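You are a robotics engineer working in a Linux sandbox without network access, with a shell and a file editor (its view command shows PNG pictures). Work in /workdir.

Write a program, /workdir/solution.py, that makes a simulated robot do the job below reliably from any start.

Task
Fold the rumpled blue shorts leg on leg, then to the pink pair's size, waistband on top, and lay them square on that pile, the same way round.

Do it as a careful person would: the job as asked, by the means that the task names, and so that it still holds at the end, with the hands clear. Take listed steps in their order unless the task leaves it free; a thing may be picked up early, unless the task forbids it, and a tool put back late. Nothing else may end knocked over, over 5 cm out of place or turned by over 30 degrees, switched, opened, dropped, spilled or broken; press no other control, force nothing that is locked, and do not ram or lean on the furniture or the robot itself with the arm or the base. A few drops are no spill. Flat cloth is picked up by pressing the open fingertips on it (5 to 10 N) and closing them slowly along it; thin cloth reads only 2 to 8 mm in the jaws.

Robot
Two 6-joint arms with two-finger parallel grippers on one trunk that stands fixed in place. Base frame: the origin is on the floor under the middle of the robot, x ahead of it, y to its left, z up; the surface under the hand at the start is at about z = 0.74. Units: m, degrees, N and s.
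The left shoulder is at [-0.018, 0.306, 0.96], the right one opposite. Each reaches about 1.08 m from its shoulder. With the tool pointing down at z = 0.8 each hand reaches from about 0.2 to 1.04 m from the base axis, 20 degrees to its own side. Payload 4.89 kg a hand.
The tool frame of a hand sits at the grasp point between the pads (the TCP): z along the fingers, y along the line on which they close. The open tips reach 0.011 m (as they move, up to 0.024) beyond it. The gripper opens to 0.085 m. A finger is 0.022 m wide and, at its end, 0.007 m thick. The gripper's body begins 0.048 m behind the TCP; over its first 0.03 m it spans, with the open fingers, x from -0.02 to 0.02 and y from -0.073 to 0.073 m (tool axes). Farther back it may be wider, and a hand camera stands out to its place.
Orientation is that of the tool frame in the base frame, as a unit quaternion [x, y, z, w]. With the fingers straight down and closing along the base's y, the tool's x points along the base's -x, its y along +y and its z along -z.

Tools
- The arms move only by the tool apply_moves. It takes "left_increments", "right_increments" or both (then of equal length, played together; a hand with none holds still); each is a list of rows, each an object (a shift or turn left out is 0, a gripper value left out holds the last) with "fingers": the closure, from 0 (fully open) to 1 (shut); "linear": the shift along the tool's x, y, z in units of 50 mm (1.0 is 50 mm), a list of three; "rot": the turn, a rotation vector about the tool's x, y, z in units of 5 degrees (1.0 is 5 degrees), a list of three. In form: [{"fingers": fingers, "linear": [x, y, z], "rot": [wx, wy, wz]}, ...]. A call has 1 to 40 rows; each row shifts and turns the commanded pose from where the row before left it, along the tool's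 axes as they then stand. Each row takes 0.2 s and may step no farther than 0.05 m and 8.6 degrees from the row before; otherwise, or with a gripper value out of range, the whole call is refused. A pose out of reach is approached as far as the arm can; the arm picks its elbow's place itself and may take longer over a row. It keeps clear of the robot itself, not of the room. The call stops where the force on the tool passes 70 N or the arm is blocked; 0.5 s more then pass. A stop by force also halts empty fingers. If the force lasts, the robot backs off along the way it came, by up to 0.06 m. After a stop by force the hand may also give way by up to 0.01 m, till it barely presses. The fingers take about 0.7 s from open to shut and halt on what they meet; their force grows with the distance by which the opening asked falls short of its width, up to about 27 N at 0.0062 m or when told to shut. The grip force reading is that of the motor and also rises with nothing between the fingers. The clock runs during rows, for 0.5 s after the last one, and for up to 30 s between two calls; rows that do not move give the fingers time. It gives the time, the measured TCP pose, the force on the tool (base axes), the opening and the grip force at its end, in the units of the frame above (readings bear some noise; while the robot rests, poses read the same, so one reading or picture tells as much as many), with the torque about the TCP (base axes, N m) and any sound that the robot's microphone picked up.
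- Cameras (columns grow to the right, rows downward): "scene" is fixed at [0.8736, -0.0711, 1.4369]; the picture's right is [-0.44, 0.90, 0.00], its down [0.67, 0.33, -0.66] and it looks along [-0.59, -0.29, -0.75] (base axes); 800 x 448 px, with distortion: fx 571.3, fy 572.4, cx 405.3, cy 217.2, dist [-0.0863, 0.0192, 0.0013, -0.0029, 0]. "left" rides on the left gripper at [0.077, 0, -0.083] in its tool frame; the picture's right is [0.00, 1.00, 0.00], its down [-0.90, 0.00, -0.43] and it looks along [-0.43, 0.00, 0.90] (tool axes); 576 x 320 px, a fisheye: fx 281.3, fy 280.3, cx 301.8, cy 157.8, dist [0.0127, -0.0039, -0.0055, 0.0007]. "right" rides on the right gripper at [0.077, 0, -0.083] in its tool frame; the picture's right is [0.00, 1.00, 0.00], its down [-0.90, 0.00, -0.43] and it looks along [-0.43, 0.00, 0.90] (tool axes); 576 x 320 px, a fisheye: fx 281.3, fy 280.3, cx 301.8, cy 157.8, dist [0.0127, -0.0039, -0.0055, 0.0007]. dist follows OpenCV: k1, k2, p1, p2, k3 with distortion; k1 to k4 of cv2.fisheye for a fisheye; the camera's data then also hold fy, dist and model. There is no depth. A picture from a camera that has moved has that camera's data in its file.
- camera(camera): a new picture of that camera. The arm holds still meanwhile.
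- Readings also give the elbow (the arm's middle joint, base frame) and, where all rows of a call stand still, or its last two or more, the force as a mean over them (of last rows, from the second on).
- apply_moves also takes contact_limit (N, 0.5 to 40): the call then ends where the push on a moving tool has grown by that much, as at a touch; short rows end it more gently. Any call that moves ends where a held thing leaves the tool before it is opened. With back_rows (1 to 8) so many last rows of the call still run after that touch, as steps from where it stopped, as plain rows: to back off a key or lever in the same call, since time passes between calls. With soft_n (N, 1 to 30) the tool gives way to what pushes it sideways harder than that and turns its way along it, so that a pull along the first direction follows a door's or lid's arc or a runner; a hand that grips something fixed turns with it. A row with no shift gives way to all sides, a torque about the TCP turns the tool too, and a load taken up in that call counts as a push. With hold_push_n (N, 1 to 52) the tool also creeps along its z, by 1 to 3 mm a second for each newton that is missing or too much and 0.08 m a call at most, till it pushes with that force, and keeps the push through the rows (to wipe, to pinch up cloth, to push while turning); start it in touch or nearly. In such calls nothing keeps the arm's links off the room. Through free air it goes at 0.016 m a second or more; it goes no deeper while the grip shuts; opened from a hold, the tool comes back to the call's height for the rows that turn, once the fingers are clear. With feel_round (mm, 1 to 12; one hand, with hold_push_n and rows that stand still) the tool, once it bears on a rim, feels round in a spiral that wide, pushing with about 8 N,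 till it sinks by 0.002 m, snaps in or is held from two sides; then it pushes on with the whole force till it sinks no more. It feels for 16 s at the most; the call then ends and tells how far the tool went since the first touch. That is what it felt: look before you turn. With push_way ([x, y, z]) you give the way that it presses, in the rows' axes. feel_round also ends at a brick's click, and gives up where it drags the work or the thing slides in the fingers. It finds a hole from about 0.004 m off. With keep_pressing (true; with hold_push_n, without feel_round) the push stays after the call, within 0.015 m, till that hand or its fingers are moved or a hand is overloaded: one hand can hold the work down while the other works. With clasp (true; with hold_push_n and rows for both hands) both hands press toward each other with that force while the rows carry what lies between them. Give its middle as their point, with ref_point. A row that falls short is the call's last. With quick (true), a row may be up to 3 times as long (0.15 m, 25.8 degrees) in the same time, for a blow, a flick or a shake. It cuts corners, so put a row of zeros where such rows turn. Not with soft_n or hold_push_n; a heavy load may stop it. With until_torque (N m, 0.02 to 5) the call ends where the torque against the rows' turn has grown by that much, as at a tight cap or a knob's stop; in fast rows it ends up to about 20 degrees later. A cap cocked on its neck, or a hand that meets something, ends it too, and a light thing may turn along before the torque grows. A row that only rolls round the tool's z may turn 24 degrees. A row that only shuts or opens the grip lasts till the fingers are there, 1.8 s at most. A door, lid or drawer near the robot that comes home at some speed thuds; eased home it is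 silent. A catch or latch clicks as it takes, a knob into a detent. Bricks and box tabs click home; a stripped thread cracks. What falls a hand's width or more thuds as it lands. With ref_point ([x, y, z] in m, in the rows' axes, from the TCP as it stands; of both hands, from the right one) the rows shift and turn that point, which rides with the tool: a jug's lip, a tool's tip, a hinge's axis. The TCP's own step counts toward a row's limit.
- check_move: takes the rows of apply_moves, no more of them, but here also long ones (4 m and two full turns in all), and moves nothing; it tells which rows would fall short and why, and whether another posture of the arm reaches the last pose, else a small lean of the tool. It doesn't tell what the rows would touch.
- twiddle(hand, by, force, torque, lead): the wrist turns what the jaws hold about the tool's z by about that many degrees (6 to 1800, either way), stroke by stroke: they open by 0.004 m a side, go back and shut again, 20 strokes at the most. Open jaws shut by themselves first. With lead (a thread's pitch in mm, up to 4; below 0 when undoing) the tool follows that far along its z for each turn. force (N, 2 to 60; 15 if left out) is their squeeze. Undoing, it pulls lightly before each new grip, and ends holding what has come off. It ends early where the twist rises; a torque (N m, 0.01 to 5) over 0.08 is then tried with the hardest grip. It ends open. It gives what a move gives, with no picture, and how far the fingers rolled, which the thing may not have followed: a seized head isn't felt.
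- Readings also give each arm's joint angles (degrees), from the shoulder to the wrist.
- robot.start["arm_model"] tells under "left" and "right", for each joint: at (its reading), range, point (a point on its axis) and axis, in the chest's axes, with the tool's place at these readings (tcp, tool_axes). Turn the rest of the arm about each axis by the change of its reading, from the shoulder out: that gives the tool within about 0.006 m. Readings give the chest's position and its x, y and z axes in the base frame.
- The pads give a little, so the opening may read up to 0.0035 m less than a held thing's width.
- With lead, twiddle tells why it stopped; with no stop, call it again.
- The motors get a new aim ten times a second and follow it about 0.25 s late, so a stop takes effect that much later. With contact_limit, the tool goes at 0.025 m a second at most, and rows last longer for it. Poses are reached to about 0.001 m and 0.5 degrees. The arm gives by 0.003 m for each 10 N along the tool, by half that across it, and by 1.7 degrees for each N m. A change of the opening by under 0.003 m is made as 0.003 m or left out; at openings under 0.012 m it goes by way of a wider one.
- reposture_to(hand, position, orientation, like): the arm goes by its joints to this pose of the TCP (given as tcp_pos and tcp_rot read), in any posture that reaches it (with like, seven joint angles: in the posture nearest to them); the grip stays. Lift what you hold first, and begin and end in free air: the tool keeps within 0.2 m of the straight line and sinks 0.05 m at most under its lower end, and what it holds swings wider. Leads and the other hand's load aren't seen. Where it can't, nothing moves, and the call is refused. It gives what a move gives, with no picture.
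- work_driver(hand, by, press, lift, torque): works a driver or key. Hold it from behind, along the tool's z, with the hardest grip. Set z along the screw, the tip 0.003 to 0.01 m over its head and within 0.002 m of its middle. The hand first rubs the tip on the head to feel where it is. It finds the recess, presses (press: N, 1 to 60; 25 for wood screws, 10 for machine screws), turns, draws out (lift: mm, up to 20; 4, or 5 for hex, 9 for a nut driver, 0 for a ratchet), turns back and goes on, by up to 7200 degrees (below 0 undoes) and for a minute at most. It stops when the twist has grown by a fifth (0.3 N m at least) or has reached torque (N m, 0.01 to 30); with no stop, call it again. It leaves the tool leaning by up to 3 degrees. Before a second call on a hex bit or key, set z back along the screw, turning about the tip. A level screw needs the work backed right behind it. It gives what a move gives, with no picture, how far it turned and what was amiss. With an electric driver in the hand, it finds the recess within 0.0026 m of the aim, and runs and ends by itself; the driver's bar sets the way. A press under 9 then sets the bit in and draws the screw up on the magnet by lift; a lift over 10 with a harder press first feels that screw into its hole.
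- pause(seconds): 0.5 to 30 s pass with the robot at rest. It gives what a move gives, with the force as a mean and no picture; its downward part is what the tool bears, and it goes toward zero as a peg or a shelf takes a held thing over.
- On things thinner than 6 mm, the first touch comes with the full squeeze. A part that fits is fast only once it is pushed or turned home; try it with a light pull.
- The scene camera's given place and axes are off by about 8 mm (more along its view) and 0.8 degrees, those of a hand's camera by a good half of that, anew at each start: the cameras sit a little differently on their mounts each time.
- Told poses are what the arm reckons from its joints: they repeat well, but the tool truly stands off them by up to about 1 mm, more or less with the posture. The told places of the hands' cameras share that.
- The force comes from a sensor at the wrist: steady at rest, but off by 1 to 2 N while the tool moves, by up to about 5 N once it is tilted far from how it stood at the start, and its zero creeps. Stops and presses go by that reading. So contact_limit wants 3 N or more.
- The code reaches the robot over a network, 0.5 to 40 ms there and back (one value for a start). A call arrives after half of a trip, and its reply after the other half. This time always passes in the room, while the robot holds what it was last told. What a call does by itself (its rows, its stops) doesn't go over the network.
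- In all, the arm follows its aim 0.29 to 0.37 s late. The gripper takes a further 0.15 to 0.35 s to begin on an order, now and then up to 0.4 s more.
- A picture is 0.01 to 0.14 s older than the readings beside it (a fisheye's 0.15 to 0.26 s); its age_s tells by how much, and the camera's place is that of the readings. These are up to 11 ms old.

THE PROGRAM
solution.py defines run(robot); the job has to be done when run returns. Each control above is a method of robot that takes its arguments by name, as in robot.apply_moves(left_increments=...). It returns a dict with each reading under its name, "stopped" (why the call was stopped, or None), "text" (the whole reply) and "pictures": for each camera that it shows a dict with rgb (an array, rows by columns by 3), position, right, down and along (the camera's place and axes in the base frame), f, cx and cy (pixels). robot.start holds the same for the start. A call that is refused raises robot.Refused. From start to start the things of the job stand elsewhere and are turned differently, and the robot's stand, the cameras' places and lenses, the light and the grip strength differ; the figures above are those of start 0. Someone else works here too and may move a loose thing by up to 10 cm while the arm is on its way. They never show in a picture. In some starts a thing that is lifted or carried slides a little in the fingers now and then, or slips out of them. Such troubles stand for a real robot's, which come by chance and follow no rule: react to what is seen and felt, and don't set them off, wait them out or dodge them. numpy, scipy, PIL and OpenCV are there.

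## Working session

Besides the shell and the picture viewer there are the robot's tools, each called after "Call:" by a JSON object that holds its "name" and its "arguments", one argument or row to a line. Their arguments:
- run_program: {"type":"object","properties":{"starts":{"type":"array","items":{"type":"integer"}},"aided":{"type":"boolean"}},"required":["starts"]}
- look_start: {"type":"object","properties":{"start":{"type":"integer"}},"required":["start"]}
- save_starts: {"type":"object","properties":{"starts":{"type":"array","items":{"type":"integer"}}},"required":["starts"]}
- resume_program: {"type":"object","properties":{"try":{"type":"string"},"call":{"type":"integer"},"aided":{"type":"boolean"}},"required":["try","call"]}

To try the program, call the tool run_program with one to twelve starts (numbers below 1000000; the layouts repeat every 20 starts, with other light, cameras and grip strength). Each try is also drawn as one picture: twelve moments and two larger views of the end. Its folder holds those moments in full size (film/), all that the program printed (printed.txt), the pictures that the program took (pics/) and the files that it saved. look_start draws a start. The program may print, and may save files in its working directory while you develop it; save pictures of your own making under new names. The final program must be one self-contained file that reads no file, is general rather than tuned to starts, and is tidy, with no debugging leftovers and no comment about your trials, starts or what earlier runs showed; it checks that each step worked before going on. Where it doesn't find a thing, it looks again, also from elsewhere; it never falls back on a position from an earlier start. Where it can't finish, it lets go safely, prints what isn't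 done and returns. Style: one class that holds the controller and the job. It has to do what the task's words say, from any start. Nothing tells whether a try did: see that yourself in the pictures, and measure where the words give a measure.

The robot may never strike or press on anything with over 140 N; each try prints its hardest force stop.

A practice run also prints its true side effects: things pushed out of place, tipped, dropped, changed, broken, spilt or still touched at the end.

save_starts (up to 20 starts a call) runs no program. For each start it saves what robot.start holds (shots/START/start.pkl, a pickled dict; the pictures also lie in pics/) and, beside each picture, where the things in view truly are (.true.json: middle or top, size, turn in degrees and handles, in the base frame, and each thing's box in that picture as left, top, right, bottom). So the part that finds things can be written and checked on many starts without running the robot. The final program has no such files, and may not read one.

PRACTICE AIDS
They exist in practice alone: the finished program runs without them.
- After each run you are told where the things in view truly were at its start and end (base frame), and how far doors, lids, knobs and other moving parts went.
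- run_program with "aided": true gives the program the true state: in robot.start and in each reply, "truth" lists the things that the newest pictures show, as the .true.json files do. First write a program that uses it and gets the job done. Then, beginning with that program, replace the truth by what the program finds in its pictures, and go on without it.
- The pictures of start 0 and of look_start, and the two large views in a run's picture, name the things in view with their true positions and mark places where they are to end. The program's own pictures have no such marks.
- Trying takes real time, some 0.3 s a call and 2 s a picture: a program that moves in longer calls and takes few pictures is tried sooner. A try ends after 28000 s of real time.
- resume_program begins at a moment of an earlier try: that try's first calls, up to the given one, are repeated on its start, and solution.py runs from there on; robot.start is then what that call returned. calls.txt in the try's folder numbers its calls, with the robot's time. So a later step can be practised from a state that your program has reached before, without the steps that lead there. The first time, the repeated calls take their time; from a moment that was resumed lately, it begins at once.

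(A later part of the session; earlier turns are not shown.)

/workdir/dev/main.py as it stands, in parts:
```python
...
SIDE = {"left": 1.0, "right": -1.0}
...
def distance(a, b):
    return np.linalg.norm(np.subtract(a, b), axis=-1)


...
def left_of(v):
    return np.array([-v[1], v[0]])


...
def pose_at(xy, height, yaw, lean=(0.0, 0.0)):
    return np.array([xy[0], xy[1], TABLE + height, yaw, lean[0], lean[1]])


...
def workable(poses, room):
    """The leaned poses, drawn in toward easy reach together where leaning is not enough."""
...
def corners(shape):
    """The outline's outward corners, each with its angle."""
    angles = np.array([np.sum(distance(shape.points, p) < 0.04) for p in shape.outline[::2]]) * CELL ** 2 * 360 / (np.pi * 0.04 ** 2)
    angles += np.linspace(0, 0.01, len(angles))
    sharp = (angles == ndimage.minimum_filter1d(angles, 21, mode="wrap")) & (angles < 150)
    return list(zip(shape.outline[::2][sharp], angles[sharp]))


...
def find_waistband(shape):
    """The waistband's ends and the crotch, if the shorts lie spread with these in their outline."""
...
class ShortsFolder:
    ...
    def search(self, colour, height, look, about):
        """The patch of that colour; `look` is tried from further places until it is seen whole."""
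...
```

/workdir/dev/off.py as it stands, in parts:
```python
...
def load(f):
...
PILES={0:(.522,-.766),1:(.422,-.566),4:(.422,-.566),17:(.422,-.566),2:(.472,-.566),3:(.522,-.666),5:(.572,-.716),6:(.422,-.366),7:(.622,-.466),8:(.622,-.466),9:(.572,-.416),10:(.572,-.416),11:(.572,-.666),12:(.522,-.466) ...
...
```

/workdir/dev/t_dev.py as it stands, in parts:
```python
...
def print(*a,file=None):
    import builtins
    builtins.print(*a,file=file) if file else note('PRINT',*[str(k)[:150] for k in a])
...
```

```bash
cd /workdir && cat > /tmp/a.py <<'E'
import sys,pickle,re;sys.path.insert(0,'/workdir/dev')
from off import *
np.set_printoptions(precision=3,suppress=True,linewidth=200)
G=[];B=[]
for run in ('030','031','032','033','034','035'):
  for d,n,tag,s,T in pickle.load(open(f'/tmp/db{run}.pkl','rb')):
    if T[0] is None or 'strip' in tag: continue
    w=M.find_waistband(s)
    if not w: continue
    W=T[0][2:4,:2];e=min(M.distance(W,w.ends).max(),M.distance(W[::-1],w.ends).max())
    ac=M.left_of(w.down);P=(s.points-w.crotch)@np.column_stack([w.down,ac]);ang=sorted(a for p,a in M.corners(s) if min(M.distance(p,w.ends))<1e-6)
    legs=sorted(np.sum((P[:,0]>0)&(P[:,1]*k>0))*4e-6 for k in(-1,1));Q=(s.points-w.middle)@np.column_stack([w.down,ac])
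    hip=np.ptp(Q[np.abs(Q[:,0]-.12)<.01,1])
    f=[M.distance(*w.ends),(w.crotch-w.middle)@w.down,abs((w.crotch-w.middle)@ac),abs((s.centre-w.middle)@ac),(s.centre-w.middle)@w.down,*ang,*legs,hip,w.flaw]
    (G if e<.1 else B).append(f)
    if e>=.1: print(d,n,'%.2f'%e,np.array(f))
print(len(G));print(np.percentile(G,[0,2,10,50,90,98,100],axis=0))
h=np.array(PILES[18]);room=NS(near=h[0]-.222,back=h[0]+.46,side=h[1]-.171,left=h[1]+.84)
for y in (0,-.28):
 for x in (.9,.95,1,1.04,1.08,1.11):
  P=M.workable({k:M.pose_at((x,y+M.SIDE[k]*.16),.53,-90*M.SIDE[k]) for k in M.HANDS},room);print(y,x,P['left'],P['right'])
E
python3 /tmp/a.py
```

```text
031_start25 118 0.40 [ 0.399  0.276  0.019  0.086  0.203 88.24  88.815  0.002  0.038  0.41   1.912]
031_start36 72 0.37 [  0.399   0.253   0.02    0.075   0.153  77.639 143.818   0.001   0.024   0.46    2.011]
033_start18 37 0.28 [  0.291   0.245   0.024   0.062   0.173 112.305 126.053   0.006   0.025   0.387   2.133]
034_start18 76 0.31 [  0.374   0.313   0.078   0.011   0.206 100.273 108.869   0.002   0.039   0.321   2.23 ]
035_start100 154 0.38 [  0.379   0.258   0.001   0.075   0.219  93.392 106.      0.01    0.051   0.344   1.688]
035_start104 211 0.44 [  0.369   0.249   0.043   0.041   0.164 116.602 133.789   0.      0.029   0.441   1.972]
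035_start116 98 0.37 [  0.362   0.268   0.001   0.089   0.203  91.105 110.588   0.      0.043   0.399   1.687]
035_start118 80 0.36 [  0.367   0.264   0.017   0.082   0.21   87.672 114.313   0.01    0.041   0.342   1.656]
035_start118 122 0.34 [  0.352   0.258   0.004   0.073   0.213 105.145 130.639   0.005   0.051   0.338   1.723]
230
[[  0.29    0.237   0.      0.      0.147  65.898  88.524   0.      0.01    0.37    1.273]
 [  0.3     0.245   0.      0.      0.155  79.731  96.71    0.      0.01    0.399   1.307]
 [  0.32    0.257   0.002   0.001   0.158  90.213 102.817   0.      0.011   0.424   1.345]
 [  0.356   0.272   0.014   0.006   0.205 102.276 111.875   0.024   0.03    0.458   1.471]
 [  0.368   0.281   0.031   0.019   0.238 110.302 129.49    0.045   0.048   0.478   1.714]
 [  0.371   0.284   0.043   0.028   0.243 120.429 139.595   0.046   0.05    0.497   1.844]
 [  0.374   0.291   0.051   0.053   0.244 127.49  143.536   0.047   0.051   0.506   1.908]]
0 0.9 [  0.9     0.16    1.27  -90.     30.788  -9.392] [ 0.9   -0.16   1.27  90.    30.783  9.408]
0 0.95 [  0.95    0.16    1.27  -90.     38.862 -11.7  ] [ 0.95  -0.16   1.27  90.    38.861 11.704]
0 1 [  1.      0.16    1.27  -90.     48.256 -14.315] [ 1.    -0.16   1.27  90.    48.256 14.315]
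0 1.04 [  1.03    0.16    1.27  -90.     54.874 -16.593] [ 1.03  -0.16   1.27  90.    54.874 16.594]
0 1.08 [  1.033   0.16    1.27  -90.     54.988 -18.077] [ 1.033 -0.16   1.27  90.    54.988 18.078]
0 1.11 [  1.025   0.16    1.27  -90.     53.815 -15.827] [ 1.025 -0.16   1.27  90.    53.815 15.827]
-0.28 0.9 [  0.9    -0.12    1.27  -90.     46.342 -31.272] [ 0.9   -0.44   1.27  90.    25.851 -1.05 ]
-0.28 0.95 [  0.93   -0.116   1.27  -90.     52.474 -33.831] [ 0.93  -0.436  1.27  90.    30.695 -0.823]
-0.28 1 [  0.935  -0.107   1.27  -90.     52.633 -33.259] [ 0.935 -0.427  1.27  90.    31.412 -0.503]
-0.28 1.04 [  0.939  -0.102   1.27  -90.     53.186 -33.149] [ 0.939 -0.422  1.27  90.    32.197 -0.28 ]
-0.28 1.08 [  0.934  -0.096   1.27  -90.     50.924 -32.076] [ 0.934 -0.416  1.27  90.    31.232 -0.088]
-0.28 1.11 [  0.935  -0.092   1.27  -90.     50.961 -31.866] [ 0.935 -0.412  1.27  90.    31.499  0.042]
```

```bash
cd /workdir && python3 - <<'E'
import glob,re
for d in sorted(glob.glob('runs/03[145]_*')):
    L=[l for l in open(d+'/log.txt') if not l.startswith('    T')]
    for i,l in enumerate(L):
        if 'left=18 right=18' in l and 'w6' in L[i-1] and re.search(r'w6[456]\.',L[i-1]):
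            P=[k for k in L[i:i+14] if 'PACKET' in k]
            pre=''.join('L' if 'left=4' in k and 'right' not in k else 'R' if 'left' not in k else 'B' for k in L[i-3:i] if 'hold_push' in k)
            f=lambda k:re.findall(r'F\[\S+ (\S+),',k)
            print(d[5:].replace('start',''),pre.ljust(3),*re.findall(r'[lr] (\[.*?\])',l),re.findall(r' w(\S+)',l),f(L[i+1]),f(L[i+2]),P[0][36:75].split('apart')[0] if P else 'SHORT')
E
```

```text
031_20 L   [0.806, -0.208, 0.786] [0.6, -0.234, 0.789] ['6.5', '6.1'] ['-6.7', '8.9'] ['-4.5', '5.0'] [-0. -4.  7.  8.] size [0.275 0.305] ap
031_33 R   [0.772, 0.148, 0.788] [0.567, 0.132, 0.786] ['7.7', '7.3'] ['-6.8', '6.4'] ['-5.9', '5.8'] [ 2. -4. -2. 14.] size [0.268 0.31 ] ap
034_0 L   [0.807, -0.202, 0.784] [0.6, -0.225, 0.789] ['9.7', '3.6'] [] ['-1.0', '-0.6'] SHORT
034_0 L   [0.795, -0.182, 0.784] [0.603, -0.216, 0.789] ['11.2', '7.2'] ['-8.6', '5.9'] ['-10.3', '9.4'] [ 20.  -0.  12. -20.] size [0.304 0.284
034_11 R   [0.86, -0.108, 0.789] [0.654, -0.128, 0.786] ['6.7', '6.5'] ['-8.3', '5.9'] ['-1.6', '0.2'] [ 2.  0.  1. 13.] size [0.272 0.313] ap
034_12 B   [0.823, 0.096, 0.784] [0.621, 0.078, 0.785] ['9.2', '8.0'] ['-3.0', '4.8'] ['-0.4', '1.2'] [ 2. -2.  8.  6.] size [0.278 0.308] ap
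034_2 R   [0.767, -0.008, 0.786] [0.562, -0.03, 0.785] ['8.2', '8.6'] ['-7.2', '6.7'] ['-1.7', '2.4'] [ 4.  4.  0. 16.] size [0.274 0.324] ap
034_3 R   [0.816, -0.115, 0.788] [0.614, -0.13, 0.787] ['6.7', '7.2'] ['-6.5', '6.8'] ['-1.8', '2.1'] [-2.  4.  6.  2.] size [0.272 0.306] ap
034_5 B   [0.867, -0.158, 0.785] [0.662, -0.175, 0.786] ['6.9', '7.3'] ['-8.2', '5.8'] ['-1.8', '2.2'] [-4.  0. 22. -4.] size [0.288 0.3  ] ap
034_6     [0.715, 0.19, 0.786] [0.514, 0.172, 0.788] ['6.8', '9.1'] ['-4.9', '6.0'] ['-5.9', '5.5'] [ 4.  4.  6. -2.] size [0.278 0.304] ap
034_7 R   [0.892, 0.077, 0.786] [0.687, 0.05, 0.784] ['7.3', '5.6'] ['-4.5', '5.1'] ['-1.4', '1.5'] [14.  8.  6.  4.] size [0.288 0.314] ap
034_9 R   [0.862, 0.133, 0.786] [0.659, 0.114, 0.785] ['8.0', '8.4'] ['-5.0', '1.7'] ['-2.5', '-0.5'] [10.  6. -6. 22.] size [0.27  0.328] ap
035_104 L   [0.722, -0.019, 0.785] [0.518, -0.055, 0.787] ['7.3', '7.3'] ['0.0'] ['-11.0', '8.7'] [  6.  -6. -10.   2.] size [0.266 0.3  
035_105 B   [0.868, -0.163, 0.786] [0.667, -0.188, 0.786] ['12.7', '7.2'] ['-1.1'] ['-6.8', '6.6'] [ -0. -16.  16.  16.] size [0.286 0.304
035_105 B   [0.856, -0.158, 0.785] [0.658, -0.195, 0.783] ['7.6', '6.8'] ['-0.5'] ['-4.6', '5.7'] [-2. -4. 18. -2.] size [0.286 0.296] ap
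035_105 B   [0.862, -0.16, 0.786] [0.655, -0.18, 0.784] ['11.2', '7.2'] ['-1.0'] ['-4.3', '4.8'] [ 0. -8. 14. 10.] size [0.286 0.302] ap
035_108 B   [0.888, 0.09, 0.784] [0.684, 0.061, 0.786] ['9.9', '7.6'] ['-3.7', '4.0'] ['-3.0', '2.1'] [ 8. -6.  8.  4.] size [0.284 0.3  ] ap
035_110 B   [0.862, 0.13, 0.784] [0.658, 0.102, 0.785] ['8.0', '9.5'] ['0.1'] ['-1.7', '3.4'] [ 2. -4.  2. -0.] size [0.27  0.296] ap
035_113 B   [0.777, 0.135, 0.784] [0.571, 0.114, 0.786] ['6.4', '8.0'] ['-4.9', '4.9'] ['-4.7', '4.4'] [ 4. -6.  0.  0.] size [0.27  0.296] ap
035_114 B   [0.716, -0.06, 0.785] [0.517, -0.083, 0.786] ['7.2', '8.0'] ['-5.9', '8.0'] ['-3.7', '4.1'] SHORT
035_115 B   [0.816, 0.092, 0.785] [0.609, 0.061, 0.785] ['9.2', '7.1'] ['-7.0', '6.8'] ['-4.7', '5.6'] [ 2. -6.  2. 14.] size [0.274 0.312] ap
035_116 B   [0.723, -0.115, 0.784] [0.518, -0.134, 0.785] ['7.2', '10.1'] ['-2.9', '3.8'] ['-2.1', '1.9'] SHORT
035_117 L   [0.725, -0.02, 0.784] [0.519, -0.043, 0.787] ['9.1', '10.4'] ['-5.4', '5.3'] ['-2.5', '1.6'] [ 4. -6. -4. 10.] size [0.266 0.306] ap
035_119 B   [0.767, -0.116, 0.784] [0.562, -0.135, 0.786] ['8.5', '6.5'] ['-10.3', '10.9'] ['-5.7', '6.2'] [ 4. -6.  2. -2.] size [0.272 0.292] ap
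035_119 B   [0.765, -0.112, 0.784] [0.567, -0.139, 0.786] ['6.5', '8.0'] ['0.5'] ['-4.0', '5.5'] [ 2. -6.  4.  2.] size [0.274 0.294] ap
```

```bash
cd /workdir && ls && wc -l dev/main.py
```

```text
dev
pics
runs
shots
solution.py
start0
893 dev/main.py
```

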